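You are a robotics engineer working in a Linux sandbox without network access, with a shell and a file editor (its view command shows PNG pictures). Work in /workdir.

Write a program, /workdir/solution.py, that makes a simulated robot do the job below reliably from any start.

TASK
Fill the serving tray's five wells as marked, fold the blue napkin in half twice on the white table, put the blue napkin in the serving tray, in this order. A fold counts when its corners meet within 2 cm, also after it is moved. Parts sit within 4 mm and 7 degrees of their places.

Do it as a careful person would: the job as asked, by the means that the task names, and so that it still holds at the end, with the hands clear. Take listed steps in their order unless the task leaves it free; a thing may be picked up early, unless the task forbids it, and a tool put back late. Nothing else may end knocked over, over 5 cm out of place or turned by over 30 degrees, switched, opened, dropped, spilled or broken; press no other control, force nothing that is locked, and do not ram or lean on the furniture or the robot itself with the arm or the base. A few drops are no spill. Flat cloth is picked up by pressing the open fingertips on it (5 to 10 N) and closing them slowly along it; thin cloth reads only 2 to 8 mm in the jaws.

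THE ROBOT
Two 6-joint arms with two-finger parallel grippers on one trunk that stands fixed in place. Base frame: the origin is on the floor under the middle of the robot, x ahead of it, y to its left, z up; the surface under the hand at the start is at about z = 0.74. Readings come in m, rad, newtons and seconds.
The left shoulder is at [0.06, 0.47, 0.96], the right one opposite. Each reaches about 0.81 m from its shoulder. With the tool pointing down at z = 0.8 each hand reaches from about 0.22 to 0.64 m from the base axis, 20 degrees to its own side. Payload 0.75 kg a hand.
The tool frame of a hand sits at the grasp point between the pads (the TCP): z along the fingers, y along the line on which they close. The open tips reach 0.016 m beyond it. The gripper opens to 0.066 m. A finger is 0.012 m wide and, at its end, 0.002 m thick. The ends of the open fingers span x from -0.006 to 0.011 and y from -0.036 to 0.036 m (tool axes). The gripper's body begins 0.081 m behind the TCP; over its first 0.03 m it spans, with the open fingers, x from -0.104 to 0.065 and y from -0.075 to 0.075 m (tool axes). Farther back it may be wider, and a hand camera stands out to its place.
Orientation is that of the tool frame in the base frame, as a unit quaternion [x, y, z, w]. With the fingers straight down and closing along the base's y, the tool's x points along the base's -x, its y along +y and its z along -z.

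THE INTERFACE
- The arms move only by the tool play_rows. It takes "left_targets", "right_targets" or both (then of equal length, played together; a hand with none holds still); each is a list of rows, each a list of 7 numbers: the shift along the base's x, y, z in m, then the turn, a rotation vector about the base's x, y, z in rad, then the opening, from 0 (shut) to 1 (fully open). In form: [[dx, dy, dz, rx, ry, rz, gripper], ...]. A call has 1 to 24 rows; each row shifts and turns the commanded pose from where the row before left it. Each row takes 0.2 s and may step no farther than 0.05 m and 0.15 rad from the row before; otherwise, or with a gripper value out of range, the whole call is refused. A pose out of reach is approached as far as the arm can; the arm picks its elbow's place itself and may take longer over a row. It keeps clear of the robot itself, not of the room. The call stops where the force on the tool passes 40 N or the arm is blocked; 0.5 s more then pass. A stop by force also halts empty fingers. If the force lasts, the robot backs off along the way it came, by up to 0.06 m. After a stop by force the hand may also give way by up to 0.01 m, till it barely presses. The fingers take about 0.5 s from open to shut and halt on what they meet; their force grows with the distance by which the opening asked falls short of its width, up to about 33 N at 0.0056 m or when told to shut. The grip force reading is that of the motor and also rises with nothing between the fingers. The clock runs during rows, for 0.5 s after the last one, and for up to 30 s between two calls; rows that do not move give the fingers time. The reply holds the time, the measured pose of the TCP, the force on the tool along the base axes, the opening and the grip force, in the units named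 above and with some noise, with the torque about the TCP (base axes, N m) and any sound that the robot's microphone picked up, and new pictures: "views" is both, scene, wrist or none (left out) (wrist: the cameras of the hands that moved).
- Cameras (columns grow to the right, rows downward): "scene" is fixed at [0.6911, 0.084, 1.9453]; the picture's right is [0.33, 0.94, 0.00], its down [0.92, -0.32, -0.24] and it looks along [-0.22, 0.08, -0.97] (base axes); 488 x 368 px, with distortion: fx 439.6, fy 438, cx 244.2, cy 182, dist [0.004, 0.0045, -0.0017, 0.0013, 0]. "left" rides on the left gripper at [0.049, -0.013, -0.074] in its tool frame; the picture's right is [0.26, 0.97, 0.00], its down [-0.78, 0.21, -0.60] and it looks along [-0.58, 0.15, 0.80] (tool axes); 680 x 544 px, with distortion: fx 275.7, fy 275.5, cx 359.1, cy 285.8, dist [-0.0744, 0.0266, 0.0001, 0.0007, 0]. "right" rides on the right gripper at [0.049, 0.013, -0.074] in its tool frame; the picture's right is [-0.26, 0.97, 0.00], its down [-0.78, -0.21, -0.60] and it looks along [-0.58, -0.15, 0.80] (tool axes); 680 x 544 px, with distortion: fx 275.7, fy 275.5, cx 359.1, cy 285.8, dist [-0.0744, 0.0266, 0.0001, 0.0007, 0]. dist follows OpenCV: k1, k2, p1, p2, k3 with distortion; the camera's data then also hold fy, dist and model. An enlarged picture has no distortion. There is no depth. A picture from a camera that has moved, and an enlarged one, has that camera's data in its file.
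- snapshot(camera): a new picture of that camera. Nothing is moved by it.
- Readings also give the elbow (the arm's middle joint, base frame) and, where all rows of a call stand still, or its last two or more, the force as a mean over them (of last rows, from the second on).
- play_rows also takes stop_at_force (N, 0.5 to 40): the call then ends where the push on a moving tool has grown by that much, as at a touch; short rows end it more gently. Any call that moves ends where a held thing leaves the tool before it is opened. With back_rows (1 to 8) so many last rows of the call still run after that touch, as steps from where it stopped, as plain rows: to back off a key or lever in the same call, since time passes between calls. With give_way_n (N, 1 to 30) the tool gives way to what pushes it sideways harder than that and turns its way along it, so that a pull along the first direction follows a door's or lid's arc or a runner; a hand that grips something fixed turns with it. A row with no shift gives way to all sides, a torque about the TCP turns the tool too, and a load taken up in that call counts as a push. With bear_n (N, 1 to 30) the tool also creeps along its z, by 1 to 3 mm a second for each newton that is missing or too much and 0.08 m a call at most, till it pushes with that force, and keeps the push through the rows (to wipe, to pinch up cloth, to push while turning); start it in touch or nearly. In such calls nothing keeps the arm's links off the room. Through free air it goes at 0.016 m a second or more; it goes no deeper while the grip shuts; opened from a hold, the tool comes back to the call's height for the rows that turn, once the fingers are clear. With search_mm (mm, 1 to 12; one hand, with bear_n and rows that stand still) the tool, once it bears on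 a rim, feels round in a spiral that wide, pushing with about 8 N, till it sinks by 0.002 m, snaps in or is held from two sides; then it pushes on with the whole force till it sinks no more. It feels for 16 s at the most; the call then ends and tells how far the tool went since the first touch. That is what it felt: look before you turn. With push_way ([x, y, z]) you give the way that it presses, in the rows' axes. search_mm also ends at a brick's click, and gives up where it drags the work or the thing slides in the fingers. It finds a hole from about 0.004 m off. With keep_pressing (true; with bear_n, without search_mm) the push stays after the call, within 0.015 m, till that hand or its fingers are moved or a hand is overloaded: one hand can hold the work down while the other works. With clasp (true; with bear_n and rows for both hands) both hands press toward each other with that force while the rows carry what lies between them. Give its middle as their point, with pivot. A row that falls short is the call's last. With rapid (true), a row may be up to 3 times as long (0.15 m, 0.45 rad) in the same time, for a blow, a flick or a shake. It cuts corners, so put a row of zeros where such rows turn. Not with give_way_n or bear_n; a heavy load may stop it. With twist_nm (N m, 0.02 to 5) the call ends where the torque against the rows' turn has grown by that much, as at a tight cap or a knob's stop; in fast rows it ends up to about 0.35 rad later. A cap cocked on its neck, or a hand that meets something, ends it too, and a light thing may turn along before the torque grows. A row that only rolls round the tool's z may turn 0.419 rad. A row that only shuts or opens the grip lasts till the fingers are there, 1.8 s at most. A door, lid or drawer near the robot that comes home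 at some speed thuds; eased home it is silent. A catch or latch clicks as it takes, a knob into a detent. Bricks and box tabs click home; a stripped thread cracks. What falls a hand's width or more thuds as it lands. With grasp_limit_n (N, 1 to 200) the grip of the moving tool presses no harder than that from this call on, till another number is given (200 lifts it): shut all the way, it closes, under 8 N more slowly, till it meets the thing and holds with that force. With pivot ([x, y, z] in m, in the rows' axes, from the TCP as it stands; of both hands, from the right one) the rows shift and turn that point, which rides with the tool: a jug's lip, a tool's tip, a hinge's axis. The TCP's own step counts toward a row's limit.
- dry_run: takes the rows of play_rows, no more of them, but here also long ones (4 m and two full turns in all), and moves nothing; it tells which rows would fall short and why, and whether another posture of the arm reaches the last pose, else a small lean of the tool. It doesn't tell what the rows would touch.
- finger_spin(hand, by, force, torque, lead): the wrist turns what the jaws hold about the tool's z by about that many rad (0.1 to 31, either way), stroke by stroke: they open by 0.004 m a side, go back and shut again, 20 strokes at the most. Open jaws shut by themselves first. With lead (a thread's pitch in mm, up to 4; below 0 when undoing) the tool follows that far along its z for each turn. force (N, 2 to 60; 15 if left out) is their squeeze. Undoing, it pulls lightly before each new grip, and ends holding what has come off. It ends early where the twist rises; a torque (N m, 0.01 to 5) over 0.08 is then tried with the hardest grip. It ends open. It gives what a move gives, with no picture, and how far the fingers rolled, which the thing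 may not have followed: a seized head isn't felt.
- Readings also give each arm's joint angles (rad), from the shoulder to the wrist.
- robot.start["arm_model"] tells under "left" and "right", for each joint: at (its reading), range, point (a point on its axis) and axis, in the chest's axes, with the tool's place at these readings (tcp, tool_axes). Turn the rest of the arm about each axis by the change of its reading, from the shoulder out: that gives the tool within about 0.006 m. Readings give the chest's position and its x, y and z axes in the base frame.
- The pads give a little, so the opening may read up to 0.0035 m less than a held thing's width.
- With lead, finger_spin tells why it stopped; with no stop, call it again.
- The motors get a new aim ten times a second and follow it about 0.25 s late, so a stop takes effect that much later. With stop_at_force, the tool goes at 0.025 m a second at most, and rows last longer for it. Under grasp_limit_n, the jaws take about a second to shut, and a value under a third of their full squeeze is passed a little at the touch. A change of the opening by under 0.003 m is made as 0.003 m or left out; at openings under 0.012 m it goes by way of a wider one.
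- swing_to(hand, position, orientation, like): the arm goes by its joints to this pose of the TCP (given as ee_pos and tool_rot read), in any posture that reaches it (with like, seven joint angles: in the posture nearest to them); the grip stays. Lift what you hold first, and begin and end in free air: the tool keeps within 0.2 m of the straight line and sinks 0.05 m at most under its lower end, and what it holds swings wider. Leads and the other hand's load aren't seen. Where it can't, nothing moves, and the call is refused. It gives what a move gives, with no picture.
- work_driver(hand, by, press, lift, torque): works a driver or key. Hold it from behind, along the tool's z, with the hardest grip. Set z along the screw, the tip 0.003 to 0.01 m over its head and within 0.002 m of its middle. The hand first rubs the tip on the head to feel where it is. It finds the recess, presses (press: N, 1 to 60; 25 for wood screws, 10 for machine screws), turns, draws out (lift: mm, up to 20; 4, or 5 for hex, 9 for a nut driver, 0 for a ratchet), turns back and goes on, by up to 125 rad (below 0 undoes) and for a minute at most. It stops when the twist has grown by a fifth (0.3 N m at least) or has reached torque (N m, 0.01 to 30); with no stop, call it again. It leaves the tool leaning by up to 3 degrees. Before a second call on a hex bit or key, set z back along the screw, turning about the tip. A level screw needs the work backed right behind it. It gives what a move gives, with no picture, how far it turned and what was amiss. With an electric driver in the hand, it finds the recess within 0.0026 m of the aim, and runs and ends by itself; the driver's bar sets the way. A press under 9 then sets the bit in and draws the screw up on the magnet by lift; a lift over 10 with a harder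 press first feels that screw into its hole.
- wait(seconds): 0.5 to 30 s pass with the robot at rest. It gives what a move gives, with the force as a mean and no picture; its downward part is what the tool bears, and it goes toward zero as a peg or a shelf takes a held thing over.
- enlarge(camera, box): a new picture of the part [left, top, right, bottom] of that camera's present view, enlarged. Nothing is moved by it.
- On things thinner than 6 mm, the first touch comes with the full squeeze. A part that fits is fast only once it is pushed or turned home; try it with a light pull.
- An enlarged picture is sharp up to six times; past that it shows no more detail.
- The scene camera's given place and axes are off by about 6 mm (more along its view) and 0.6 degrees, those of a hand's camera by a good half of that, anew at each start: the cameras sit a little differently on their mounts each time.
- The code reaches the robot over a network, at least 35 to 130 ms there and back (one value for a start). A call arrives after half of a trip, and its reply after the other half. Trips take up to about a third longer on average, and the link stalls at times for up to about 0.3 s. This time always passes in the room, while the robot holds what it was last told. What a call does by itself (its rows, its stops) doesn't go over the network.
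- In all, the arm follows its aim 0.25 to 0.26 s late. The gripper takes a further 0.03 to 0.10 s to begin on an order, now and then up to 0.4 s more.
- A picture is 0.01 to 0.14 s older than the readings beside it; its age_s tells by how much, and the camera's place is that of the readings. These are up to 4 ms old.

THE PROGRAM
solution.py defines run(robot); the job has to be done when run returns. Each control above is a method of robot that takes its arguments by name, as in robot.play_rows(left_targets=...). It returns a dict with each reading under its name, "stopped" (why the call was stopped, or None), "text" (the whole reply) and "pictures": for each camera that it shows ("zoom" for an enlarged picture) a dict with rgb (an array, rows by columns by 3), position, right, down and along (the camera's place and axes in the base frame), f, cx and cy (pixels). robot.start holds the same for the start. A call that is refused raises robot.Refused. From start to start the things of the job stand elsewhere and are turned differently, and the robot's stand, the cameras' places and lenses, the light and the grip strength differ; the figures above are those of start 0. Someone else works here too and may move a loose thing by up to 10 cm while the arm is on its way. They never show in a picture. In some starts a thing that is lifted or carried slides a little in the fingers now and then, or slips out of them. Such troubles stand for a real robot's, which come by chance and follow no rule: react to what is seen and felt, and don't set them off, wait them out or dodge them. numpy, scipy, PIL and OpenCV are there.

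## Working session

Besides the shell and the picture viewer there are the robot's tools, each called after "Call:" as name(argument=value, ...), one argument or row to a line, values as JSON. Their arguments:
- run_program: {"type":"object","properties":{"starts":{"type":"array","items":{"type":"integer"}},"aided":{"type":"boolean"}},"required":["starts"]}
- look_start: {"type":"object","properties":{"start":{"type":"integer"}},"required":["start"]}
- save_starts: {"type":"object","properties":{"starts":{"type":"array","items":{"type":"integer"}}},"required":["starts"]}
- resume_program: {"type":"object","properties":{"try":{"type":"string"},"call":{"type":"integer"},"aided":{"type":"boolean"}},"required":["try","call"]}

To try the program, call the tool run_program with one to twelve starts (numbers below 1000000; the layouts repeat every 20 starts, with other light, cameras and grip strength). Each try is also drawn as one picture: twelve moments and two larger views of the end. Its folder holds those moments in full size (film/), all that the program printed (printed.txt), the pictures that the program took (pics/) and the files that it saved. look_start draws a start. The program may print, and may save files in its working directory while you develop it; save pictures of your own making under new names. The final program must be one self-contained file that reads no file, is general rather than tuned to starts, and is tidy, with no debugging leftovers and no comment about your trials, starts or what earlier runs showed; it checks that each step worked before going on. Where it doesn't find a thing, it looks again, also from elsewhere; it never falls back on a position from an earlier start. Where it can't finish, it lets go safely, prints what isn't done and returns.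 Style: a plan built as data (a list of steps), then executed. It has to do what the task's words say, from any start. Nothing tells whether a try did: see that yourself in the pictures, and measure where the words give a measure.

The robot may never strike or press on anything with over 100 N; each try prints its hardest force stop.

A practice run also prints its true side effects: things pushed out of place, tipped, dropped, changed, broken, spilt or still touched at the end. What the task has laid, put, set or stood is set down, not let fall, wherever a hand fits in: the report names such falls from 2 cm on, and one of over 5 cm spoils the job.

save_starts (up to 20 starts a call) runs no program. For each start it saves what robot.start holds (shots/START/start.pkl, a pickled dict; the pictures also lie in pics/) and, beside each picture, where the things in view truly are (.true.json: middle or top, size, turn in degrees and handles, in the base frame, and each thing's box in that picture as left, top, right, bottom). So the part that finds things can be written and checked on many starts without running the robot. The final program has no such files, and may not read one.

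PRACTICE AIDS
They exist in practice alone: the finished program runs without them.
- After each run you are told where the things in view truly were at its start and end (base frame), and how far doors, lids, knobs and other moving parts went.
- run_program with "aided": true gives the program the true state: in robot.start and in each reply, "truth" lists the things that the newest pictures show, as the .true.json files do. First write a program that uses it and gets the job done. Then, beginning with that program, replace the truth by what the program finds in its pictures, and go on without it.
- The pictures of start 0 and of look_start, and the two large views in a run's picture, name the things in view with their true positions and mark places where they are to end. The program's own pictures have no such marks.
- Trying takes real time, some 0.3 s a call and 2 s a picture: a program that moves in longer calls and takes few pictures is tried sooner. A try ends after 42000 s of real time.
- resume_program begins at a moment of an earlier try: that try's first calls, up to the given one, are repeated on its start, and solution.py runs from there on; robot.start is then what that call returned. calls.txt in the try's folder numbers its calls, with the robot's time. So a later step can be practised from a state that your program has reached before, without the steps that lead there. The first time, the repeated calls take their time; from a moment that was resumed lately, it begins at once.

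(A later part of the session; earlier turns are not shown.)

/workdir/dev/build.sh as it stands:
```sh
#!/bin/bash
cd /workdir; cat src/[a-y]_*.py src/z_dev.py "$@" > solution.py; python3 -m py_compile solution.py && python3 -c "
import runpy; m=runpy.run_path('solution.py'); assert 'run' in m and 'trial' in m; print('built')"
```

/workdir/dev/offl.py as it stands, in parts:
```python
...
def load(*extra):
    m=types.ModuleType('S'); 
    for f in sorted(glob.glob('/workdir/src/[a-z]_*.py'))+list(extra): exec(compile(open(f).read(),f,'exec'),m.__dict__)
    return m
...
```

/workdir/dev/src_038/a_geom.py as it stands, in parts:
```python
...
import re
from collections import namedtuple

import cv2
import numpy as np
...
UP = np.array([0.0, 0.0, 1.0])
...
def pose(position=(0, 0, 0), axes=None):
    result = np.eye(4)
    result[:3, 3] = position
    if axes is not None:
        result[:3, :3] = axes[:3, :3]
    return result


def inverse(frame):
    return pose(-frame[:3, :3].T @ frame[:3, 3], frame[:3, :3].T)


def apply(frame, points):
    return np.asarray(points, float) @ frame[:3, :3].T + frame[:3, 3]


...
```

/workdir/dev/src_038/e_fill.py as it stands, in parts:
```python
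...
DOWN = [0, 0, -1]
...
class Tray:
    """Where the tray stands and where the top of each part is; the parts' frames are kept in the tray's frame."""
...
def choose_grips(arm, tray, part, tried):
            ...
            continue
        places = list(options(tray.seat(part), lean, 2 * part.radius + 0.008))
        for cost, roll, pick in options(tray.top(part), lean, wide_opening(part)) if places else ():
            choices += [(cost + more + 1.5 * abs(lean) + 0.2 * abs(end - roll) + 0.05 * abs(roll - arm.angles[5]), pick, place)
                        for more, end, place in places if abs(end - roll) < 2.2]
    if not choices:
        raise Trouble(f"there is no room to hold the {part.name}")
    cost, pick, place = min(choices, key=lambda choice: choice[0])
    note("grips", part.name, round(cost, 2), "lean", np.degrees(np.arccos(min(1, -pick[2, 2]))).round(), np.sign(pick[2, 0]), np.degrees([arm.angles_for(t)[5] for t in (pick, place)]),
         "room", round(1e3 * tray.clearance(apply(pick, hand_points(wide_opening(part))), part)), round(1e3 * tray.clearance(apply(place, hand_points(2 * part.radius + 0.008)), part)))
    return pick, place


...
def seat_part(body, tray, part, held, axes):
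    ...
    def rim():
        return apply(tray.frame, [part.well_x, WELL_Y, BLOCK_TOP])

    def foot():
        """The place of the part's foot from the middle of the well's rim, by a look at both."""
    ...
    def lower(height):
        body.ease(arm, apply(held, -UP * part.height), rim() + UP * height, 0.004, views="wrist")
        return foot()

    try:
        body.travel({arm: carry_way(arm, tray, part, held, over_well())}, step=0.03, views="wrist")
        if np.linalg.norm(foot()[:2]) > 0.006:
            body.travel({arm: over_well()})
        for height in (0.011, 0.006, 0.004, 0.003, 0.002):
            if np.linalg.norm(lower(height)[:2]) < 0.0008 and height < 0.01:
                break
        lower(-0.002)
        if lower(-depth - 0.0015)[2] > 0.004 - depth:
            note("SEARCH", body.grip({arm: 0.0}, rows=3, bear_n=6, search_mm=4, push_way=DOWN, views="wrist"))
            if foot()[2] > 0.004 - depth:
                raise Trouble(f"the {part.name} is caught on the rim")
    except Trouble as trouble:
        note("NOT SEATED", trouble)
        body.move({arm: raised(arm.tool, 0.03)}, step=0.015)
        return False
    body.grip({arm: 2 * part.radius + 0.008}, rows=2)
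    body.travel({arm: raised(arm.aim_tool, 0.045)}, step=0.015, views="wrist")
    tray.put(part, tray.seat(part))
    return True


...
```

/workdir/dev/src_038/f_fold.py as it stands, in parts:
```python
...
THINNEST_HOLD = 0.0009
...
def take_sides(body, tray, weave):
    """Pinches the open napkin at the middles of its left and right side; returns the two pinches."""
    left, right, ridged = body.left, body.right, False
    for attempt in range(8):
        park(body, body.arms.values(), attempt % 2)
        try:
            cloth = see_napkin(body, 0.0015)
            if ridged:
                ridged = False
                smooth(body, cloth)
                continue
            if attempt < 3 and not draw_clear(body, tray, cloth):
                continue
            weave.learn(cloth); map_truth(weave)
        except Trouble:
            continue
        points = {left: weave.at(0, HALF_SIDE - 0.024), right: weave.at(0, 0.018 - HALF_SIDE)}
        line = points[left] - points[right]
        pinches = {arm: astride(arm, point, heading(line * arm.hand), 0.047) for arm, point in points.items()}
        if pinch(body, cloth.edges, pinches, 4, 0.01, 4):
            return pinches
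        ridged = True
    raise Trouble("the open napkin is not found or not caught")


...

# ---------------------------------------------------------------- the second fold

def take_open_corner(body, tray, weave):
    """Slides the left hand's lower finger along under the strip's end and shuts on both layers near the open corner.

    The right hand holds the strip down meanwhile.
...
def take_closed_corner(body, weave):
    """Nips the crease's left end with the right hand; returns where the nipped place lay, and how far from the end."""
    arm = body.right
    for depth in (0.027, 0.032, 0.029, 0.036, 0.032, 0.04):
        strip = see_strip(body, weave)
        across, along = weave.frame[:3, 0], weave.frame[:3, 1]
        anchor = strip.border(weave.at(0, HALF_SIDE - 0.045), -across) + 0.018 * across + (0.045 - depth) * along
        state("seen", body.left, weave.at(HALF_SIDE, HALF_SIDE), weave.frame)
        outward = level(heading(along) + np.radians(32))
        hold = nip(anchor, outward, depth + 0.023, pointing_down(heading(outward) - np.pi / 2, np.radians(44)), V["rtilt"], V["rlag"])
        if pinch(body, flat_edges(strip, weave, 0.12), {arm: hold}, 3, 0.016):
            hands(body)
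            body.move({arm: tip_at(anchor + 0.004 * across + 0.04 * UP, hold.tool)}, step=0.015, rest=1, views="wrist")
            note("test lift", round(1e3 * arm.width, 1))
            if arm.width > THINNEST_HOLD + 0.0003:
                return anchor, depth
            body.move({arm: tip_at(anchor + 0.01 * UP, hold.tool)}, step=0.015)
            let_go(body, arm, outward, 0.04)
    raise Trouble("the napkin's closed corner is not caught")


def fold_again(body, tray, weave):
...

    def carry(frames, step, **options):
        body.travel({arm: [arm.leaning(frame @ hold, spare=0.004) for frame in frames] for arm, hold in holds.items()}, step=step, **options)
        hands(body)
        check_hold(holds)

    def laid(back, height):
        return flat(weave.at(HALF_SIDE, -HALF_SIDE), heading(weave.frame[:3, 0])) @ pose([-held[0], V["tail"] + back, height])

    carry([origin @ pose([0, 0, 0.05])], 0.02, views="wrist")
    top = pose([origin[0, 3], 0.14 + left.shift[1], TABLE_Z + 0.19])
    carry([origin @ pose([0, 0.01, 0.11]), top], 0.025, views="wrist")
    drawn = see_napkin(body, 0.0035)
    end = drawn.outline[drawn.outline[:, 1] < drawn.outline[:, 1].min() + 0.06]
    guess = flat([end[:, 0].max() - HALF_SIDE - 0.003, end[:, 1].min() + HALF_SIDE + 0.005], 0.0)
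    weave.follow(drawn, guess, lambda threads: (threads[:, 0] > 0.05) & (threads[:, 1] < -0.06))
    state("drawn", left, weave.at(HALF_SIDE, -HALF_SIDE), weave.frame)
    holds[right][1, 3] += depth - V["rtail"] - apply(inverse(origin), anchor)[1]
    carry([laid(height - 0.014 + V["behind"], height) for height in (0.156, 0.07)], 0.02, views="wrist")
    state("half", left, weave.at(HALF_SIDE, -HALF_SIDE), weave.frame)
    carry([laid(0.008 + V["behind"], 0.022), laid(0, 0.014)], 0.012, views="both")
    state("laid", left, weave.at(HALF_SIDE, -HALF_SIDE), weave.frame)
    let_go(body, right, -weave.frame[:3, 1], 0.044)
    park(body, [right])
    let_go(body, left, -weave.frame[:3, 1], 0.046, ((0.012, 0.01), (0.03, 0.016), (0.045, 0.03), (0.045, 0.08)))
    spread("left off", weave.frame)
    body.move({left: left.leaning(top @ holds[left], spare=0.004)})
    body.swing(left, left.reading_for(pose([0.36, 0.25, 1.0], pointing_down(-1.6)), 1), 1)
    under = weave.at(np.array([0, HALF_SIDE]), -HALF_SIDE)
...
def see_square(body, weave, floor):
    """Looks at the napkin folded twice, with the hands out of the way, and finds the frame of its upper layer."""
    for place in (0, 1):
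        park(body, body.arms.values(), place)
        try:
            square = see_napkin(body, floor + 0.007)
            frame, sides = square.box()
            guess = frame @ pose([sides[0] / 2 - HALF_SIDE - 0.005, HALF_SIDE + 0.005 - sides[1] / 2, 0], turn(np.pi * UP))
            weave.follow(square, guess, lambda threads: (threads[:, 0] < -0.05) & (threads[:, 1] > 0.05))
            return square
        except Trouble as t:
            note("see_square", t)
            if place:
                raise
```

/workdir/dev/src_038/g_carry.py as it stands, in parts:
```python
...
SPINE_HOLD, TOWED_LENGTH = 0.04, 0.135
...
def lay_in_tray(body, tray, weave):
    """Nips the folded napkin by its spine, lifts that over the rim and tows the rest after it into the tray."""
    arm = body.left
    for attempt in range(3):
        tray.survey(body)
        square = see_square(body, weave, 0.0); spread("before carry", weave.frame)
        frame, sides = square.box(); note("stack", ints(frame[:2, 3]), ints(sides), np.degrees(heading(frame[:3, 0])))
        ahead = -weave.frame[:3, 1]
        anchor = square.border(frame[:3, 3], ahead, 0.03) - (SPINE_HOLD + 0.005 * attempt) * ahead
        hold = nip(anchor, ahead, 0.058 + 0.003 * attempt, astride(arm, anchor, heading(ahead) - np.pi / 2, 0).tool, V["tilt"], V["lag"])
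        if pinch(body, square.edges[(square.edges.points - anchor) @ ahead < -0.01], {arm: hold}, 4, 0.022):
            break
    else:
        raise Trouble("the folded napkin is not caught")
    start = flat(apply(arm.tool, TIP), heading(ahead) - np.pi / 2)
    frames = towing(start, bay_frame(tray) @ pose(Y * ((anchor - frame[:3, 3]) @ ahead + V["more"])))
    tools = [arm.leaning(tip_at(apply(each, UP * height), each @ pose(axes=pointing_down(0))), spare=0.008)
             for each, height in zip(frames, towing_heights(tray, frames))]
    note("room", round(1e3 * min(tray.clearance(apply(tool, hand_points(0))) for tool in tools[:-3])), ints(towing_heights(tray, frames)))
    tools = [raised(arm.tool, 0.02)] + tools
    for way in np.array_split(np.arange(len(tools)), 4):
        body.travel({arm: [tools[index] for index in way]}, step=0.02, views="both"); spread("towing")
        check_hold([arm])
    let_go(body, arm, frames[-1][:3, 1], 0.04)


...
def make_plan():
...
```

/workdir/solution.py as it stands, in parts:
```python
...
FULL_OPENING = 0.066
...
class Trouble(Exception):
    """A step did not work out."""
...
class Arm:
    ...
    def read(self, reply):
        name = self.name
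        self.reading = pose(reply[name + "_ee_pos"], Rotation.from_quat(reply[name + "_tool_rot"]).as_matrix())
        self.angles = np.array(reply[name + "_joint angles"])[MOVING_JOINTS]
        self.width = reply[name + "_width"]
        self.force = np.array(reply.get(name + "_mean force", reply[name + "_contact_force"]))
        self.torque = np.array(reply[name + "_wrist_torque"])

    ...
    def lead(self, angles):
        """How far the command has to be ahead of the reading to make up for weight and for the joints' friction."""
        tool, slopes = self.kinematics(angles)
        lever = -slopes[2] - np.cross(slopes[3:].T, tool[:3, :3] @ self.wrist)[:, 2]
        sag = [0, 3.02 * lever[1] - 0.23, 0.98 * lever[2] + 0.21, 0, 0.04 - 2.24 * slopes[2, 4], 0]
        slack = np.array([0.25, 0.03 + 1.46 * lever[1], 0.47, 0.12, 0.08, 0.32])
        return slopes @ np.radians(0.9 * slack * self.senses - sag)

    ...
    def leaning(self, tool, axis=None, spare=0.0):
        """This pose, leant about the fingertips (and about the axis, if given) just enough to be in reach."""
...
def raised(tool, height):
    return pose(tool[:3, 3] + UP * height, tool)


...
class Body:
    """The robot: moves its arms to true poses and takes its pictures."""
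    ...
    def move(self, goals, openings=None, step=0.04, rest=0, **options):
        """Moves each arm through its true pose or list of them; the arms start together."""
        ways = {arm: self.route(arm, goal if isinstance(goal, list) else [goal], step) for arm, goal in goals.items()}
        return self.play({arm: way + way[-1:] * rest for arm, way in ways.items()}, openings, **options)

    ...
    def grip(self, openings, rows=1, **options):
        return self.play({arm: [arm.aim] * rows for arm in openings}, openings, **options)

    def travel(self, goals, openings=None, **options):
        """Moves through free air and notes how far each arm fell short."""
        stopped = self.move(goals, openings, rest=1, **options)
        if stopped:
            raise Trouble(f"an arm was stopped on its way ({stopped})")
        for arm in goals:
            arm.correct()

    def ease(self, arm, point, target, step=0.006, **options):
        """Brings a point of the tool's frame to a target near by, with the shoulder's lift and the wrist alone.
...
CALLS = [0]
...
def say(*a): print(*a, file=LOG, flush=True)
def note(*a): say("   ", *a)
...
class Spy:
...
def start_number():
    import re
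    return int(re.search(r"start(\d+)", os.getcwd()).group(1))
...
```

```bash
cd /workdir && python3 - <<'EOF'
import re
def edit(path, pairs):
    s = open(path).read()
    for a, b in pairs:
        assert s.count(a) == 1, (path, a, s.count(a))
        s = s.replace(a, b)
    open(path, "w").write(s)

edit("src/d_tray_see.py", [("< 0.42:", "< 0.5:")])
edit("src/e_fill.py", [
('''for t in (pick, place)]),
         "room"''', '''for t in (pick, place)]), "room"'''),
('''        for height in (0.011, 0.006, 0.004, 0.003, 0.002):
            if np.linalg.norm(lower(height)[:2]) < 0.0008 and height < 0.01:
                break
        lower(-0.002)
        if lower(-depth - 0.0015)[2] > 0.004 - depth:
            note("SEARCH", body.grip({arm: 0.0}, rows=3, bear_n=6, search_mm=4, push_way=DOWN, views="wrist"))
            if foot()[2] > 0.004 - depth:
                raise Trouble(f"the {part.name} is caught on the rim")
    except Trouble as trouble:
        note("NOT SEATED", trouble)
        body.move({arm: raised(arm.tool, 0.03)}, step=0.015)
        return False
''', '''        lower(0.011)
        if not any(enters() for _ in range(3)):
            raise Trouble(f"the {part.name} is caught on the rim")
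    except Trouble as trouble:
        print(f"Trying again: {trouble}.")
        note("NOT SEATED", trouble)
        body.move({arm: raised(arm.tool, 0.03)}, step=0.015)
        return False
    body.ease(arm, apply(held, -UP * part.height), rim() + UP * (0.001 - depth), 0.004)
'''),
('''        return foot()

    try:
''', '''        return foot()

    def enters():
        for height in (0.006, 0.004, 0.003, 0.002):
            if np.linalg.norm(lower(height)[:2]) < 0.0008:
                break
        return lower(-0.005)[2] < -0.0025

    try:
'''),
])
edit("src/f_fold.py", [
('np.radians(44)), V["rtilt"], V["rlag"])', 'np.radians(44)), 0.035, 0.0035)'),
('''    def carry(frames, step, **options):
        body.travel({arm: [arm.leaning(frame @ hold, spare=0.004) for frame in frames] for arm, hold in holds.items()}, step=step, **options)
''', '''    def carry(frames, step, lead=0.0, **options):
        """Takes both holds through the frames, the right one ahead by the lead."""
        body.travel({arm: [arm.leaning(frame @ pose(-lead * (arm is right) * Y) @ hold, spare=0.004) for frame in frames]
                     for arm, hold in holds.items()}, step=step, **options)
'''),
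('V["tail"] + back', 'OPEN_TAIL + back'),
('''    holds[right][1, 3] += depth - V["rtail"] - apply(inverse(origin), anchor)[1]
    carry([laid(height - 0.014 + V["behind"], height) for height in (0.156, 0.07)], 0.02, views="wrist")
''', '''    holds[right][:2, 3] += [-0.003, depth - OPEN_TAIL + V["rtail"] - apply(inverse(origin), anchor)[1]]
    carry([laid(height - 0.018, height) for height in (0.156, 0.07)], 0.02, V["lead"], views="wrist")
'''),
('laid(0.008 + V["behind"], 0.022)', 'laid(0.004, 0.022)'),
('''# ---------------------------------------------------------------- the second fold
''', '''# ---------------------------------------------------------------- the second fold

OPEN_TAIL = 0.036

'''),
])
edit("src/g_carry.py", [
('(SPINE_HOLD + 0.005 * attempt) * ahead', '(V["spine"] + 0.005 * attempt) * ahead'),
('0.058 + 0.003 * attempt', 'min(FULL_OPENING, V["spine"] + 0.018 + 0.003 * attempt)'),
])
s = open("src/g_carry.py").read()
s += '''

def stand_down(body):
    """Sets down what the hands hold, lets go, and takes them away."""
    holders = {arm: 0.0 for arm in body.arms.values() if arm.opening == 0 and arm.width > THINNEST_HOLD}
    for _ in range(3 if holders else 0):
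        body.grip(holders, rows=24, bear_n=2, push_way=DOWN)
    for arm in holders:
        body.grip({arm: min(FULL_OPENING, arm.width + 0.02)}, rows=4)
        body.move({arm: raised(arm.tool, 0.1)}, step=0.02)


def run(robot):
    body, tray, plan = Body(robot), Tray(), make_plan()
    for index, step in enumerate(plan):
        try:
            step.action(body, tray, *step.things)
        except (Trouble, robot.Refused) as trouble:
            print(f"Stopped: {trouble}.\\nNot done: {'; '.join(each.what for each in plan[index:])}.")
            with suppress(Trouble, robot.Refused):
                stand_down(body)
            return
        print(f"Done: {step.what}.")
'''
open("src/g_carry.py", "w").write(s)
edit("src/a_geom.py", [("from collections import namedtuple\n", "from collections import namedtuple\nfrom contextlib import suppress\n")])
EOF
cat > dev/clean.py <<'EOF'
"""Builds the clean solution.py from src/ without the development aids."""
import re, glob, sys, json, runpy
DEV = r'(?:note|say|trace|nap|state|spread|map_truth)\(|hands\(body\)'
V = json.load(open("dev/V.json"))
out = []
for path in sorted(glob.glob("src/[a-y]_*.py")):
    for line in open(path).read().split("\n")[:-1]:
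        text = line.strip()
        if re.match(rf'(?:for [^:]*: |if [^:]*: )?(?:{DEV})', text) or text.endswith("#D"): continue
        out.append(re.sub(rf'; (?:{DEV}).*$', '', line))
text = "\n".join(out) + "\n"
text = re.sub(r'V\["(\w+)"\]', lambda m: repr(V[m.group(1)]), text)
text = text.replace("except Trouble as t:", "except Trouble:")
target = sys.argv[1] if len(sys.argv) > 1 else "solution.py"
open(target, "w").write(text)
m = runpy.run_path(target); assert "run" in m
print("clean", len(out), "lines; longest", max(map(len, out)), "; left over:", re.findall(rf'\b(?:{DEV})', text))
EOF
cat > dev/V.json <<'EOF'
{"rtail": 0.0, "lead": 0.012, "spine": 0.04, "tilt": 0.157, "lag": 0.005, "more": 0.012}
EOF
cat > dev/e21.py <<'EOF'
STARTS = [0, 1, 3, 4, 6, 7, 9, 10, 14, 17, 18, 19]
def trial(robot):
    s = start_number(); body = Body(Spy(robot)); k = STARTS.index(s % 20); tray = Tray()
    V.update({"rtail": 0.0, "lead": (0.012, 0.02)[k // 2 % 2], "spine": (0.04, 0.047)[k % 2], "tilt": 0.157, "lag": 0.005, "more": 0.012})
    say("VARIANT", V)
    for step in make_plan():
        say("STEP", step.what, CALLS[0])
        try: step.action(body, tray, *step.things)
        except Trouble as t:
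            if step.action is not fill_well: raise
            say("TROUBLE", t)
    say("DONE")
EOF
python3 dev/clean.py /tmp/clean.py; cat dev/t35.py | head -40; python3 dev/t35.py dev/e21.py 0 3 q 2>&1 | tail -20
```

```text
clean 1810 lines; longest 169 ; left over: []
"""offline: cloth steps on the kinematic stand-in with a seated tray; usage t35.py EXTRA STARTS"""
import sys; sys.path.insert(0,'dev')
import numpy as np, offl, fake, util, synth
S=offl.load(sys.argv[1]); quiet=len(sys.argv)>3
S.Arm.take_bearings=lambda *a,**k: np.eye(4)
P=synth.picture; F=S.flat
real_see=S.see_napkin; real_plan=S.make_plan; real_end=S.crease_end
for n in map(int,sys.argv[2].split(',')):
    print('=====',n); T=util.truth(n); S.start_number=lambda:n; S.STARTS=[n]
    tr=[t for t in __import__('json').load(open(__import__('glob').glob(f'shots/{n}/pics/*scene.true.json')[0])) if t['name']=='serving tray'][0] if False else None
    row=[l for l in open('dev/layouts.txt').read().split('== ')[n+1].split('\n') if 'serving tray' in l][0]
    c=eval(row[row.index('['):row.index(']')+1]); yaw=np.radians(float(row.split()[-1]))
    oc=np.array(T['blue napkin']['own_corners']); f0=F(oc.mean(0),S.heading(oc[3]-oc[0]+oc[2]-oc[1]))
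    st={'stage':0,'y':0.045,'drag':0}
    def survey(self,body):
        self.frame=F(c,yaw); self.tops={p:S.inverse(self.frame)@self.seat(p) for p in S.PARTS}; self.seated=set(S.PARTS); st['tray']=self; S.park(body,body.arms.values())
    S.Tray.survey=survey
    def see(body,h):
        who=sys._getframe(1).f_code.co_name
        if who=='take_sides': pic=P(S.pose([0,-st['drag'],0])@f0); st["drag"]=0.06*(n in (0,4,6,17))
        elif who=='see_strip': pic=P(F((0.357,st['y']-0.14),0.01),(0,1))
        elif who=='fold_again': pic=P(F((0.357,0.10),0.0),(0,1),(-1,-0.03))
        elif sys._getframe(2).f_code.co_name=='check_tray': pic=P(S.bay_frame(st['tray'])@F((-0.09,0.09),np.pi)@S.pose([0,0,-0.74]),(-1,0),(0,1))
        else: pic=P(F((0.357,0.10),np.pi),(-1,0),(0,1))
        return S.Cloth(S.View(pic),0.74,((0.16,-0.42),(0.86,0.6)))
    S.see_napkin=see
    def end(a,t): st['y']=real_end(a,t); return st['y']
    S.crease_end=end
    S.make_plan=lambda:[S.Step('survey',lambda b,t:t.survey(b),())]+real_plan()[6:]
    S.get_bearings=lambda b,t:t.survey(b); S.TRUTH['blue napkin']=T['blue napkin']
    f=fake.Fake(S,n,[None])
    def trace(b,r,p):
        a=b.left; room=st['tray'].clearance(S.apply(a.tool,np.r_[S.hand_points(a.width),a.wrist+S.grid(*[[-0.04,0,0.04]]*3)])) if 'tray' in st else 1
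        if not quiet or room<0.012: print(f.n,round(r['t'],1),[(a.name[0],S.ints(S.apply(a.tool,S.TIP)),np.degrees(a.angles).round().astype(int).tolist()) for a in p],'room',round(1e3*room))
    S.trace=trace
    S.say=(lambda *a: print(*a) if any(k in str(a) for k in ('left_y','draw clear','room','FINAL','FOLD2','TROUBLE','DONE','hands','TRIAL')) else None) if quiet else print
    S.trial(f)
===== 0
    draw clear 0.03
    draw clear 0.0
    left_y -0.009999999999999974
    hands 66 [-118, -12, -7] [-114.  -37.  -10.] [-89.  23. 112.]
    hands 60 [-119, -1, 1] [-118.  -39.   -4.] [-85.  24. 108.]
    hands 61 [-119, -3, -1] [-127.  -54.   -3.] [-37.  50.  54.]
    hands 71 [-120, -16, -8] [-121.  -41.    0.] [-84.  23. 107.]
    hands 66 [-120, -6, -6] [-123.  -38.    5.] [-115.   24.  139.]
FOLD2 misses closed, open [[0, 1], [1, 1]]
    room 36 [35, 56, 62, 62, 62, 62, 62, 62, 62, 62, 62, 62, 62, 62, 62, 62, 62, 62, 62, 62, 62, 62, 62, 62, 62, 62, 62, 62, 57, 47, 38, 28, 18]
FINAL seated 5 margins [49, 24] [51, 24] sides [182, 182]
DONE
```

```bash
cd /workdir && dev/build.sh dev/e21.py
```

```text
built
```

Call:
run_program(
  starts=[40,41,43,44,46,47,49,50,54,57,58,59],
  aided=true,
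)

```text
start 40: the program ran to its end; ended at 498 s after 250 calls; force stops 0; side effects: none; picture: runs/039_start40/film.png
truly, at the start (base frame, m): serving tray middle [0.568, 0.34, 0.756], turned 86.0 degrees; juice glass middle [0.585, 0.424, 0.786], turned 86.0 degrees; green dip pot middle [0.676, 0.372, 0.769], turned 86.0 degrees; yellow butter pot middle [0.668, 0.272, 0.767], turned 86.0 degrees; white salt shaker middle [0.571, 0.245, 0.773], turned 86.0 degrees; black pepper shaker middle [0.578, 0.329, 0.773], turned 86.0 degrees; blue napkin middle [0.445, -0.02, 0.74], its own corners [[0.261, 0.169, 0.741], [0.259, -0.194, 0.741], [0.62, -0.203, 0.741], [0.622, 0.161, 0.741]], 100% lying open; white table top [0.52, 0.13, 0.74], turned -90.0 degrees; serving tray top [0.61, 0.337, 0.746], turned 86.0 degrees
truly, at the end (base frame, m): serving tray middle [0.569, 0.339, 0.756], turned 86.0 degrees; juice glass middle [0.432, 0.237, 0.798], turned 58.0 degrees; green dip pot middle [0.439, 0.305, 0.781], turned 53.0 degrees; yellow butter pot middle [0.443, 0.368, 0.779], turned 100.0 degrees; white salt shaker middle [0.447, 0.421, 0.785], turned 99.0 degrees; black pepper shaker middle [0.45, 0.468, 0.785], turned 99.0 degrees; blue napkin middle [0.618, 0.32, 0.749], its own corners [[0.712, 0.239, 0.747], [0.706, 0.235, 0.747], [0.704, 0.233, 0.747], [0.699, 0.238, 0.748]], 27% lying open; white table top [0.52, 0.13, 0.74], turned -90.0 degrees; serving tray top [0.611, 0.336, 0.746], turned 86.0 degrees; yellow screw cap middle [0.28, -0.493, 0.757], turned 0.0 degrees; blue screw cap middle [0.28, -0.558, 0.757], turned 0.0 degrees; red screw cap middle [0.28, -0.428, 0.757], turned 0.0 degrees; green screw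 cap middle [0.28, -0.623, 0.757], turned 0.0 degrees; white dripper middle [0.355, -0.549, 0.76], turned 0.0 degrees; white dripper middle [0.355, -0.453, 0.76], turned 0.0 degrees; dripper stand middle [0.355, -0.525, 0.748], turned -90.0 degrees
Trying again: the butter pot or the tray has moved.
Trying again: the dip pot or the tray has moved.
Trying again: the dip pot or the tray has moved.
Trying again: the salt shaker or the tray has moved.

start 41: the program ran to its end; ended at 517 s after 266 calls; force stops 0; side effects: none; picture: runs/039_start41/film.png
truly, at the start (base frame, m): serving tray middle [0.503, 0.396, 0.756], turned -98.0 degrees; juice glass middle [0.481, 0.313, 0.786], turned -98.0 degrees; green dip pot middle [0.393, 0.371, 0.769], turned -98.0 degrees; yellow butter pot middle [0.407, 0.47, 0.767], turned -98.0 degrees; white salt shaker middle [0.506, 0.492, 0.773], turned -98.0 degrees; black pepper shaker middle [0.494, 0.407, 0.773], turned -98.0 degrees; blue napkin middle [0.485, -0.081, 0.74], its own corners [[0.329, 0.131, 0.741], [0.28, -0.227, 0.741], [0.633, -0.286, 0.741], [0.685, 0.074, 0.741]], 100% lying open; white table top [0.52, 0.13, 0.74], turned -90.0 degrees; serving tray top [0.462, 0.402, 0.746], turned -98.0 degrees
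truly, at the end (base frame, m): serving tray middle [0.503, 0.396, 0.756], turned -98.0 degrees; juice glass middle [0.667, 0.486, 0.812], turned -54.0 degrees; green dip pot middle [0.636, 0.421, 0.781], turned -89.0 degrees; yellow butter pot middle [0.627, 0.359, 0.779], turned -109.0 degrees; white salt shaker middle [0.62, 0.306, 0.785], turned -108.0 degrees; black pepper shaker middle [0.614, 0.259, 0.785], turned -92.0 degrees; blue napkin middle [0.453, 0.393, 0.749], its own corners [[0.529, 0.296, 0.747], [0.514, 0.285, 0.747], [0.514, 0.283, 0.748], [0.516, 0.302, 0.749]], 27% lying open; white table top [0.52, 0.13, 0.74], turned -90.0 degrees; serving tray top [0.462, 0.402, 0.746], turned -98.0 degrees; yellow screw cap middle [0.28, -0.493, 0.757], turned 0.0 degrees; blue screw cap middle [0.28, -0.558, 0.757], turned 0.0 degrees; red screw cap middle [0.28, -0.428, 0.757], turned 0.0 degrees; white dripper middle [0.355, -0.501, 0.76], turned 0.0 degrees; white dripper middle [0.355, -0.453, 0.76], turned 0.0 degrees; white dripper middle [0.355, -0.549, 0.76], turned 0.0 degrees; green screw cap middle [0.28, -0.623, 0.757], turned 0.0 degrees
Trying again: the pepper shaker or the tray has moved.
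Trying again: the pepper shaker or the tray has moved.
Trying again: the juice glass or the tray has moved.

start 43: the program ran to its end; ended at 652 s after 343 calls; force stops 0; side effects: none; picture: runs/039_start43/film.png
truly, at the start (base frame, m): serving tray middle [0.558, 0.372, 0.756], turned -77.0 degrees; juice glass middle [0.567, 0.287, 0.786], turned -77.0 degrees; green dip pot middle [0.464, 0.31, 0.769], turned -77.0 degrees; yellow butter pot middle [0.442, 0.408, 0.767], turned -77.0 degrees; white salt shaker middle [0.527, 0.463, 0.773], turned -77.0 degrees; black pepper shaker middle [0.546, 0.38, 0.773], turned -77.0 degrees; blue napkin middle [0.495, -0.02, 0.74], its own corners [[0.311, 0.169, 0.741], [0.309, -0.194, 0.741], [0.67, -0.203, 0.741], [0.672, 0.161, 0.741]], 100% lying open; white table top [0.57, 0.13, 0.74], turned -90.0 degrees; serving tray top [0.517, 0.363, 0.746], turned -77.0 degrees
truly, at the end (base frame, m): serving tray middle [0.558, 0.372, 0.756], turned -77.0 degrees; juice glass middle [0.659, 0.51, 0.798], turned -42.0 degrees; green dip pot middle [0.674, 0.442, 0.781], turned -68.0 degrees; yellow butter pot middle [0.686, 0.38, 0.779], turned 43.0 degrees; white salt shaker middle [0.697, 0.329, 0.785], turned -106.0 degrees; black pepper shaker middle [0.532, 0.452, 0.76], turned -25.0 degrees; blue napkin middle [0.521, 0.348, 0.75], its own corners [[0.629, 0.287, 0.747], [0.624, 0.281, 0.747], [0.623, 0.281, 0.748], [0.617, 0.282, 0.749]], 26% lying open; white table top [0.57, 0.13, 0.74], turned -90.0 degrees; serving tray top [0.517, 0.363, 0.746], turned -77.0 degrees; yellow screw cap middle [0.33, -0.493, 0.757], turned 0.0 degrees; red screw cap middle [0.33, -0.428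, 0.757], turned 0.0 degrees; blue screw cap middle [0.33, -0.558, 0.757], turned 0.0 degrees; green screw cap middle [0.33, -0.623, 0.757], turned 0.0 degrees; white dripper middle [0.405, -0.501, 0.76], turned 0.0 degrees; white dripper middle [0.405, -0.453, 0.76], turned 0.0 degrees; white dripper middle [0.405, -0.549, 0.76], turned 0.0 degrees
Trying again: the pepper shaker or the tray has moved.
Trying again: the pepper shaker or the tray has moved.
Trying again: the pepper shaker or the tray has moved.
Trying again: the pepper shaker or the tray has moved.
Trying again: the pepper shaker or the tray has moved.
Trying again: the pepper shaker or the tray has moved.
Trying again: the pepper shaker or the tray has moved.

start 44: the program ran to its end; ended at 320 s after 175 calls; force stops 0; side effects: none; picture: runs/039_start44/film.png
truly, at the start (base frame, m): serving tray middle [0.465, 0.354, 0.756], turned -94.0 degrees; juice glass middle [0.45, 0.27, 0.786], turned -94.0 degrees; green dip pot middle [0.358, 0.321, 0.769], turned -94.0 degrees; yellow butter pot middle [0.364, 0.421, 0.767], turned -94.0 degrees; white salt shaker middle [0.461, 0.45, 0.773], turned -94.0 degrees; black pepper shaker middle [0.456, 0.365, 0.773], turned -94.0 degrees; blue napkin middle [0.477, -0.009, 0.74], its own corners [[0.269, 0.152, 0.741], [0.318, -0.206, 0.741], [0.675, -0.165, 0.741], [0.626, 0.194, 0.741]], 100% lying open; white table top [0.57, 0.13, 0.74], turned -90.0 degrees; serving tray top [0.424, 0.357, 0.746], turned -94.0 degrees
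truly, at the end (base frame, m): serving tray middle [0.465, 0.354, 0.756], turned -94.0 degrees; juice glass middle [0.6, 0.459, 0.798], turned -70.0 degrees; green dip pot middle [0.595, 0.389, 0.781], turned -117.0 degrees; yellow butter pot middle [0.593, 0.326, 0.779], turned -93.0 degrees; white salt shaker middle [0.589, 0.273, 0.785], turned -104.0 degrees; black pepper shaker middle [0.587, 0.226, 0.785], turned -117.0 degrees; blue napkin middle [0.415, 0.344, 0.749], its own corners [[0.501, 0.259, 0.749], [0.488, 0.24, 0.747], [0.488, 0.24, 0.748], [0.49, 0.261, 0.749]], 27% lying open; white table top [0.57, 0.13, 0.74], turned -90.0 degrees; serving tray top [0.423, 0.357, 0.746], turned -94.0 degrees; yellow screw cap middle [0.33, -0.493, 0.757], turned 0.0 degrees; blue screw cap middle [0.33, -0.558, 0.757], turned 0.0 degrees; red screw cap middle [0.33, -0.428, 0.757], turned 0.0 degrees; green screw cap middle [0.33, -0.623, 0.757], turned 0.0 degrees; white dripper middle [0.405, -0.501, 0.76], turned 0.0 degrees; white dripper middle [0.405, -0.549, 0.76], turned 0.0 degrees; dripper stand middle [0.405, -0.525, 0.748], turned -90.0 degrees

start 46: the program ran to its end; ended at 472 s after 248 calls; force stops 0; side effects: none; picture: runs/039_start46/film.png
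truly, at the start (base frame, m): serving tray middle [0.495, 0.377, 0.756], turned -93.0 degrees; juice glass middle [0.481, 0.293, 0.786], turned -93.0 degrees; green dip pot middle [0.388, 0.342, 0.769], turned -93.0 degrees; yellow butter pot middle [0.392, 0.442, 0.767], turned -93.0 degrees; white salt shaker middle [0.489, 0.472, 0.773], turned -93.0 degrees; black pepper shaker middle [0.485, 0.387, 0.773], turned -93.0 degrees; blue napkin middle [0.468, 0.057, 0.741], its own corners [[0.271, 0.231, 0.741], [0.298, -0.131, 0.741], [0.656, -0.11, 0.741], [0.628, 0.22, 0.777]], 100% lying open; white table top [0.52, 0.18, 0.74], turned -90.0 degrees; serving tray top [0.453, 0.379, 0.746], turned -93.0 degrees
truly, at the end (base frame, m): serving tray middle [0.495, 0.377, 0.756], turned -93.0 degrees; juice glass middle [0.628, 0.483, 0.798], turned -44.0 degrees; green dip pot middle [0.625, 0.413, 0.781], turned -85.0 degrees; yellow butter pot middle [0.623, 0.351, 0.779], turned -95.0 degrees; white salt shaker middle [0.619, 0.298, 0.785], turned -91.0 degrees; black pepper shaker middle [0.615, 0.251, 0.785], turned -51.0 degrees; blue napkin middle [0.45, 0.367, 0.749], its own corners [[0.538, 0.275, 0.747], [0.527, 0.272, 0.747], [0.526, 0.272, 0.747], [0.522, 0.275, 0.748]], 27% lying open; white table top [0.52, 0.18, 0.74], turned -90.0 degrees; serving tray top [0.453, 0.379, 0.746], turned -93.0 degrees; blue screw cap middle [0.28, -0.508, 0.757], turned 0.0 degrees; yellow screw cap middle [0.28, -0.443, 0.757], turned 0.0 degrees; green screw cap middle [0.28, -0.573, 0.757], turned 0.0 degrees; white dripper middle [0.355, -0.499, 0.76], turned 0.0 degrees; red screw cap middle [0.28, -0.378, 0.757], turned 0.0 degrees; white dripper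 middle [0.355, -0.451, 0.76], turned 0.0 degrees; white dripper middle [0.355, -0.547, 0.76], turned 0.0 degrees
Trying again: the dip pot is caught on the rim.
Trying again: the pepper shaker or the tray has moved.

start 47: the program ran to its end; ended at 307 s after 157 calls; force stops 0; side effects: none; picture: runs/039_start47/film.png
truly, at the start (base frame, m): serving tray middle [0.461, 0.385, 0.756], turned 177.0 degrees; juice glass middle [0.377, 0.399, 0.786], turned 177.0 degrees; green dip pot middle [0.427, 0.492, 0.769], turned 177.0 degrees; yellow butter pot middle [0.526, 0.487, 0.767], turned 177.0 degrees; white salt shaker middle [0.557, 0.39, 0.773], turned 177.0 degrees; black pepper shaker middle [0.472, 0.394, 0.773], turned 177.0 degrees; blue napkin middle [0.481, -0.078, 0.74], its own corners [[0.306, 0.119, 0.741], [0.288, -0.244, 0.741], [0.647, -0.268, 0.741], [0.665, 0.094, 0.741]], 100% lying open; white table top [0.57, 0.13, 0.74], turned -90.0 degrees; serving tray top [0.463, 0.426, 0.746], turned 177.0 degrees
truly, at the end (base frame, m): serving tray middle [0.461, 0.385, 0.756], turned 177.0 degrees; juice glass middle [0.566, 0.251, 0.798], turned 178.0 degrees; green dip pot middle [0.499, 0.254, 0.781], turned 140.0 degrees; yellow butter pot middle [0.434, 0.257, 0.779], turned 154.0 degrees; white salt shaker middle [0.382, 0.269, 0.788], turned 152.0 degrees; black pepper shaker middle [0.333, 0.263, 0.785], turned 154.0 degrees; blue napkin middle [0.424, 0.418, 0.749], its own corners [[0.511, 0.333, 0.748], [0.504, 0.32, 0.747], [0.505, 0.321, 0.747], [0.494, 0.33, 0.749]], 27% lying open; white table top [0.57, 0.13, 0.74], turned -90.0 degrees; serving tray top [0.463, 0.426, 0.746], turned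 177.0 degrees; yellow screw cap middle [0.33, -0.493, 0.757], turned 0.0 degrees; red screw cap middle [0.33, -0.428, 0.757], turned 0.0 degrees; blue screw cap middle [0.33, -0.558, 0.757], turned 0.0 degrees; white dripper middle [0.405, -0.501, 0.76], turned 0.0 degrees; green screw cap middle [0.33, -0.623, 0.757], turned 0.0 degrees; white dripper middle [0.405, -0.549, 0.76], turned 0.0 degrees; dripper stand middle [0.405, -0.525, 0.748], turned -90.0 degrees

start 49: the program ran to its end; ended at 392 s after 207 calls; force stops 0; side effects: none; picture: runs/039_start49/film.png
truly, at the start (base frame, m): serving tray middle [0.446, 0.347, 0.756], turned -91.0 degrees; juice glass middle [0.434, 0.262, 0.786], turned -91.0 degrees; green dip pot middle [0.34, 0.309, 0.769], turned -91.0 degrees; yellow butter pot middle [0.342, 0.409, 0.767], turned -91.0 degrees; white salt shaker middle [0.438, 0.442, 0.773], turned -91.0 degrees; black pepper shaker middle [0.436, 0.357, 0.773], turned -91.0 degrees; blue napkin middle [0.462, -0.107, 0.74], its own corners [[0.293, 0.095, 0.741], [0.264, -0.267, 0.741], [0.623, -0.302, 0.741], [0.651, 0.06, 0.741]], 100% lying open; white table top [0.52, 0.08, 0.74], turned -90.0 degrees; serving tray top [0.405, 0.348, 0.746], turned -91.0 degrees
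truly, at the end (base frame, m): serving tray middle [0.446, 0.347, 0.756], turned -91.0 degrees; juice glass middle [0.577, 0.456, 0.798], turned -57.0 degrees; green dip pot middle [0.576, 0.387, 0.781], turned -54.0 degrees; yellow butter pot middle [0.573, 0.324, 0.779], turned -90.0 degrees; white salt shaker middle [0.573, 0.271, 0.785], turned -103.0 degrees; black pepper shaker middle [0.57, 0.224, 0.785], turned -91.0 degrees; blue napkin middle [0.401, 0.336, 0.749], its own corners [[0.486, 0.24, 0.748], [0.471, 0.239, 0.747], [0.469, 0.239, 0.748], [0.475, 0.242, 0.748]], 27% lying open; white table top [0.52, 0.08, 0.74], turned -90.0 degrees; serving tray top [0.405, 0.348, 0.746], turned -91.0 degrees; red screw cap middle [0.28, -0.478, 0.757], turned 0.0 degrees; yellow screw cap middle [0.28, -0.543, 0.757], turned 0.0 degrees; white dripper middle [0.355, -0.503, 0.76], turned 0.0 degrees; white dripper middle [0.355, -0.551, 0.76], turned 0.0 degrees; blue screw cap middle [0.28, -0.608, 0.757], turned 0.0 degrees; white dripper middle [0.355, -0.599, 0.76], turned 0.0 degrees; dripper stand middle [0.355, -0.575, 0.748], turned -90.0 degrees
Trying again: the juice glass or the tray has moved.

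start 50: the program ran to its end; ended at 454 s after 242 calls; force stops 0; side effects: none; picture: runs/039_start50/film.png
truly, at the start (base frame, m): serving tray middle [0.608, 0.373, 0.756], turned -12.0 degrees; juice glass middle [0.69, 0.347, 0.786], turned -12.0 degrees; green dip pot middle [0.627, 0.263, 0.769], turned -12.0 degrees; yellow butter pot middle [0.529, 0.283, 0.767], turned -12.0 degrees; white salt shaker middle [0.513, 0.383, 0.773], turned -12.0 degrees; black pepper shaker middle [0.597, 0.366, 0.773], turned -12.0 degrees; blue napkin middle [0.506, -0.069, 0.74], its own corners [[0.336, 0.132, 0.741], [0.309, -0.229, 0.741], [0.667, -0.263, 0.741], [0.695, 0.099, 0.741]], 100% lying open; white table top [0.57, 0.13, 0.74], turned -90.0 degrees; serving tray top [0.6, 0.333, 0.746], turned -12.0 degrees
truly, at the end (base frame, m): serving tray middle [0.608, 0.373, 0.756], turned -12.0 degrees; juice glass middle [0.524, 0.522, 0.798], turned -1.0 degrees; green dip pot middle [0.59, 0.508, 0.781], turned -1.0 degrees; yellow butter pot middle [0.653, 0.495, 0.779], turned 95.0 degrees; white salt shaker middle [0.704, 0.483, 0.785], turned -116.0 degrees; black pepper shaker middle [0.751, 0.476, 0.785], turned -57.0 degrees; blue napkin middle [0.598, 0.315, 0.749], its own corners [[0.675, 0.216, 0.747], [0.666, 0.214, 0.747], [0.664, 0.214, 0.747], [0.664, 0.218, 0.749]], 27% lying open; white table top [0.57, 0.13, 0.74], turned -90.0 degrees; serving tray top [0.6, 0.333, 0.746], turned -12.0 degrees; yellow screw cap middle [0.33, -0.493, 0.757], turned 0.0 degrees; blue screw cap middle [0.33, -0.558, 0.757], turned 0.0 degrees; red screw cap middle [0.33, -0.428, 0.757], turned 0.0 degrees; green screw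 cap middle [0.33, -0.623, 0.757], turned 0.0 degrees; white dripper middle [0.405, -0.501, 0.76], turned 0.0 degrees; white dripper middle [0.405, -0.453, 0.76], turned 0.0 degrees; white dripper middle [0.405, -0.549, 0.76], turned 0.0 degrees
Trying again: the dip pot is caught on the rim.
Trying again: the salt shaker is caught on the rim.

start 54: the program ran to its end; ended at 320 s after 167 calls; force stops 0; side effects: none; picture: runs/039_start54/film.png
truly, at the start (base frame, m): serving tray middle [0.528, 0.38, 0.756], turned -174.0 degrees; juice glass middle [0.442, 0.38, 0.786], turned -174.0 degrees; green dip pot middle [0.476, 0.48, 0.769], turned -174.0 degrees; yellow butter pot middle [0.576, 0.491, 0.767], turned -174.0 degrees; white salt shaker middle [0.621, 0.4, 0.773], turned -174.0 degrees; black pepper shaker middle [0.537, 0.391, 0.773], turned -174.0 degrees; blue napkin middle [0.434, -0.046, 0.74], its own corners [[0.232, 0.123, 0.741], [0.268, -0.239, 0.741], [0.627, -0.209, 0.741], [0.59, 0.152, 0.741]], 100% lying open; white table top [0.52, 0.13, 0.74], turned -90.0 degrees; serving tray top [0.523, 0.421, 0.746], turned -174.0 degrees
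truly, at the end (base frame, m): serving tray middle [0.528, 0.38, 0.756], turned -174.0 degrees; juice glass middle [0.653, 0.265, 0.798], turned 175.0 degrees; green dip pot middle [0.585, 0.258, 0.781], turned 150.0 degrees; yellow butter pot middle [0.522, 0.249, 0.779], turned 162.0 degrees; white salt shaker middle [0.471, 0.244, 0.785], turned 162.0 degrees; black pepper shaker middle [0.422, 0.241, 0.785], turned 163.0 degrees; blue napkin middle [0.497, 0.404, 0.75], its own corners [[0.601, 0.336, 0.749], [0.598, 0.335, 0.747], [0.598, 0.335, 0.748], [0.592, 0.337, 0.749]], 26% lying open; white table top [0.52, 0.13, 0.74], turned -90.0 degrees; serving tray top [0.523, 0.421, 0.746], turned -174.0 degrees; yellow screw cap middle [0.28, -0.493, 0.757], turned 0.0 degrees; blue screw cap middle [0.28, -0.558, 0.757], turned 0.0 degrees; red screw cap middle [0.28, -0.428, 0.757], turned 0.0 degrees; white dripper middle [0.355, -0.501, 0.76], turned 0.0 degrees; white dripper middle [0.355, -0.549, 0.76], turned 0.0 degrees; green screw cap middle [0.28, -0.623, 0.757], turned 0.0 degrees; white dripper middle [0.355, -0.453, 0.76], turned 0.0 degrees

start 57: the program ran to its end; ended at 368 s after 178 calls; force stops 0; side effects: tt napkin is still touched; picture: runs/039_start57/film.png
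truly, at the start (base frame, m): serving tray middle [0.561, 0.351, 0.756], turned 78.0 degrees; juice glass middle [0.588, 0.432, 0.786], turned 78.0 degrees; green dip pot middle [0.672, 0.369, 0.769], turned 78.0 degrees; yellow butter pot middle [0.652, 0.271, 0.767], turned 78.0 degrees; white salt shaker middle [0.552, 0.256, 0.773], turned 78.0 degrees; black pepper shaker middle [0.569, 0.339, 0.773], turned 78.0 degrees; blue napkin middle [0.495, -0.02, 0.74], its own corners [[0.311, 0.169, 0.741], [0.309, -0.194, 0.741], [0.67, -0.203, 0.741], [0.672, 0.161, 0.741]], 100% lying open; white table top [0.57, 0.13, 0.74], turned -90.0 degrees; serving tray top [0.602, 0.343, 0.746], turned 78.0 degrees; red screw cap middle [0.33, -0.428, 0.757], turned 0.0 degrees
truly, at the end (base frame, m): serving tray middle [0.561, 0.352, 0.756], turned 78.0 degrees; juice glass middle [0.414, 0.268, 0.798], turned 54.0 degrees; green dip pot middle [0.426, 0.337, 0.781], turned 43.0 degrees; yellow butter pot middle [0.439, 0.397, 0.779], turned 92.0 degrees; white salt shaker middle [0.45, 0.449, 0.785], turned 103.0 degrees; black pepper shaker middle [0.461, 0.495, 0.785], turned 103.0 degrees; blue napkin middle [0.402, -0.078, 0.744], its own corners [[0.517, 0.061, 0.762], [0.45, -0.26, 0.741], [0.448, -0.263, 0.741], [0.507, 0.053, 0.766]], 47% lying open; white table top [0.57, 0.13, 0.74], turned -90.0 degrees; serving tray top [0.602, 0.343, 0.746], turned 78.0 degrees

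start 58: the program ran to its end; ended at 341 s after 179 calls; force stops 0; side effects: none; picture: runs/039_start58/film.png
truly, at the start (base frame, m): serving tray middle [0.462, 0.382, 0.756], turned -13.0 degrees; juice glass middle [0.543, 0.354, 0.786], turned -13.0 degrees; green dip pot middle [0.478, 0.271, 0.769], turned -13.0 degrees; yellow butter pot middle [0.381, 0.293, 0.767], turned -13.0 degrees; white salt shaker middle [0.367, 0.393, 0.773], turned -13.0 degrees; black pepper shaker middle [0.45, 0.374, 0.773], turned -13.0 degrees; blue napkin middle [0.491, -0.081, 0.74], its own corners [[0.293, 0.093, 0.741], [0.32, -0.269, 0.741], [0.679, -0.249, 0.741], [0.652, 0.113, 0.741]], 100% lying open; white table top [0.57, 0.13, 0.74], turned -90.0 degrees; serving tray top [0.453, 0.342, 0.746], turned -13.0 degrees
truly, at the end (base frame, m): serving tray middle [0.462, 0.382, 0.756], turned -13.0 degrees; juice glass middle [0.379, 0.531, 0.798], turned 12.0 degrees; green dip pot middle [0.447, 0.517, 0.781], turned 47.0 degrees; yellow butter pot middle [0.51, 0.504, 0.779], turned 18.0 degrees; white salt shaker middle [0.56, 0.491, 0.785], turned 12.0 degrees; black pepper shaker middle [0.606, 0.481, 0.785], turned -1.0 degrees; blue napkin middle [0.444, 0.326, 0.749], its own corners [[0.515, 0.221, 0.748], [0.501, 0.219, 0.747], [0.499, 0.219, 0.747], [0.505, 0.224, 0.748]], 27% lying open; white table top [0.57, 0.13, 0.74], turned -90.0 degrees; serving tray top [0.453, 0.342, 0.746], turned -13.0 degrees; yellow screw cap middle [0.33, -0.493, 0.757], turned 0.0 degrees; blue screw cap middle [0.33, -0.558, 0.757], turned 0.0 degrees; red screw cap middle [0.33, -0.428, 0.757], turned 0.0 degrees; green screw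 cap middle [0.33, -0.623, 0.757], turned 0.0 degrees; white dripper middle [0.405, -0.501, 0.76], turned 0.0 degrees; white dripper middle [0.405, -0.549, 0.76], turned 0.0 degrees; dripper stand middle [0.405, -0.525, 0.748], turned -90.0 degrees
Trying again: the butter pot or the tray has moved.

start 59: the program ran to its end; ended at 369 s after 192 calls; force stops 0; side effects: none; picture: runs/039_start59/film.png
truly, at the start (base frame, m): serving tray middle [0.567, 0.369, 0.756], turned 71.0 degrees; juice glass middle [0.604, 0.446, 0.786], turned 71.0 degrees; green dip pot middle [0.679, 0.372, 0.769], turned 71.0 degrees; yellow butter pot middle [0.646, 0.278, 0.767], turned 71.0 degrees; white salt shaker middle [0.545, 0.276, 0.773], turned 71.0 degrees; black pepper shaker middle [0.573, 0.356, 0.773], turned 71.0 degrees; blue napkin middle [0.527, -0.059, 0.74], its own corners [[0.355, 0.141, 0.741], [0.331, -0.221, 0.741], [0.69, -0.252, 0.741], [0.714, 0.11, 0.741]], 100% lying open; white table top [0.57, 0.13, 0.74], turned -90.0 degrees; serving tray top [0.606, 0.356, 0.746], turned 71.0 degrees
truly, at the end (base frame, m): serving tray middle [0.567, 0.369, 0.756], turned 71.0 degrees; juice glass middle [0.408, 0.306, 0.798], turned 45.0 degrees; green dip pot middle [0.432, 0.371, 0.781], turned 27.0 degrees; yellow butter pot middle [0.453, 0.43, 0.779], turned 100.0 degrees; white salt shaker middle [0.47, 0.48, 0.785], turned 108.0 degrees; black pepper shaker middle [0.486, 0.525, 0.785], turned 95.0 degrees; blue napkin middle [0.599, 0.335, 0.75], its own corners [[0.658, 0.226, 0.749], [0.656, 0.228, 0.747], [0.655, 0.227, 0.747], [0.65, 0.23, 0.748]], 26% lying open; white table top [0.57, 0.13, 0.74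], turned -90.0 degrees; serving tray top [0.606, 0.356, 0.746], turned 71.0 degrees; yellow screw cap middle [0.33, -0.493, 0.757], turned 0.0 degrees; blue screw cap middle [0.33, -0.558, 0.757], turned 0.0 degrees; red screw cap middle [0.33, -0.428, 0.757], turned 0.0 degrees; green screw cap middle [0.33, -0.623, 0.757], turned 0.0 degrees; white dripper middle [0.405, -0.549, 0.76], turned 0.0 degrees; white dripper middle [0.405, -0.453, 0.76], turned 0.0 degrees; dripper stand middle [0.405, -0.525, 0.748], turned -90.0 degrees
Trying again: the salt shaker or the tray has moved.
Trying again: the salt shaker or the tray has moved.
```

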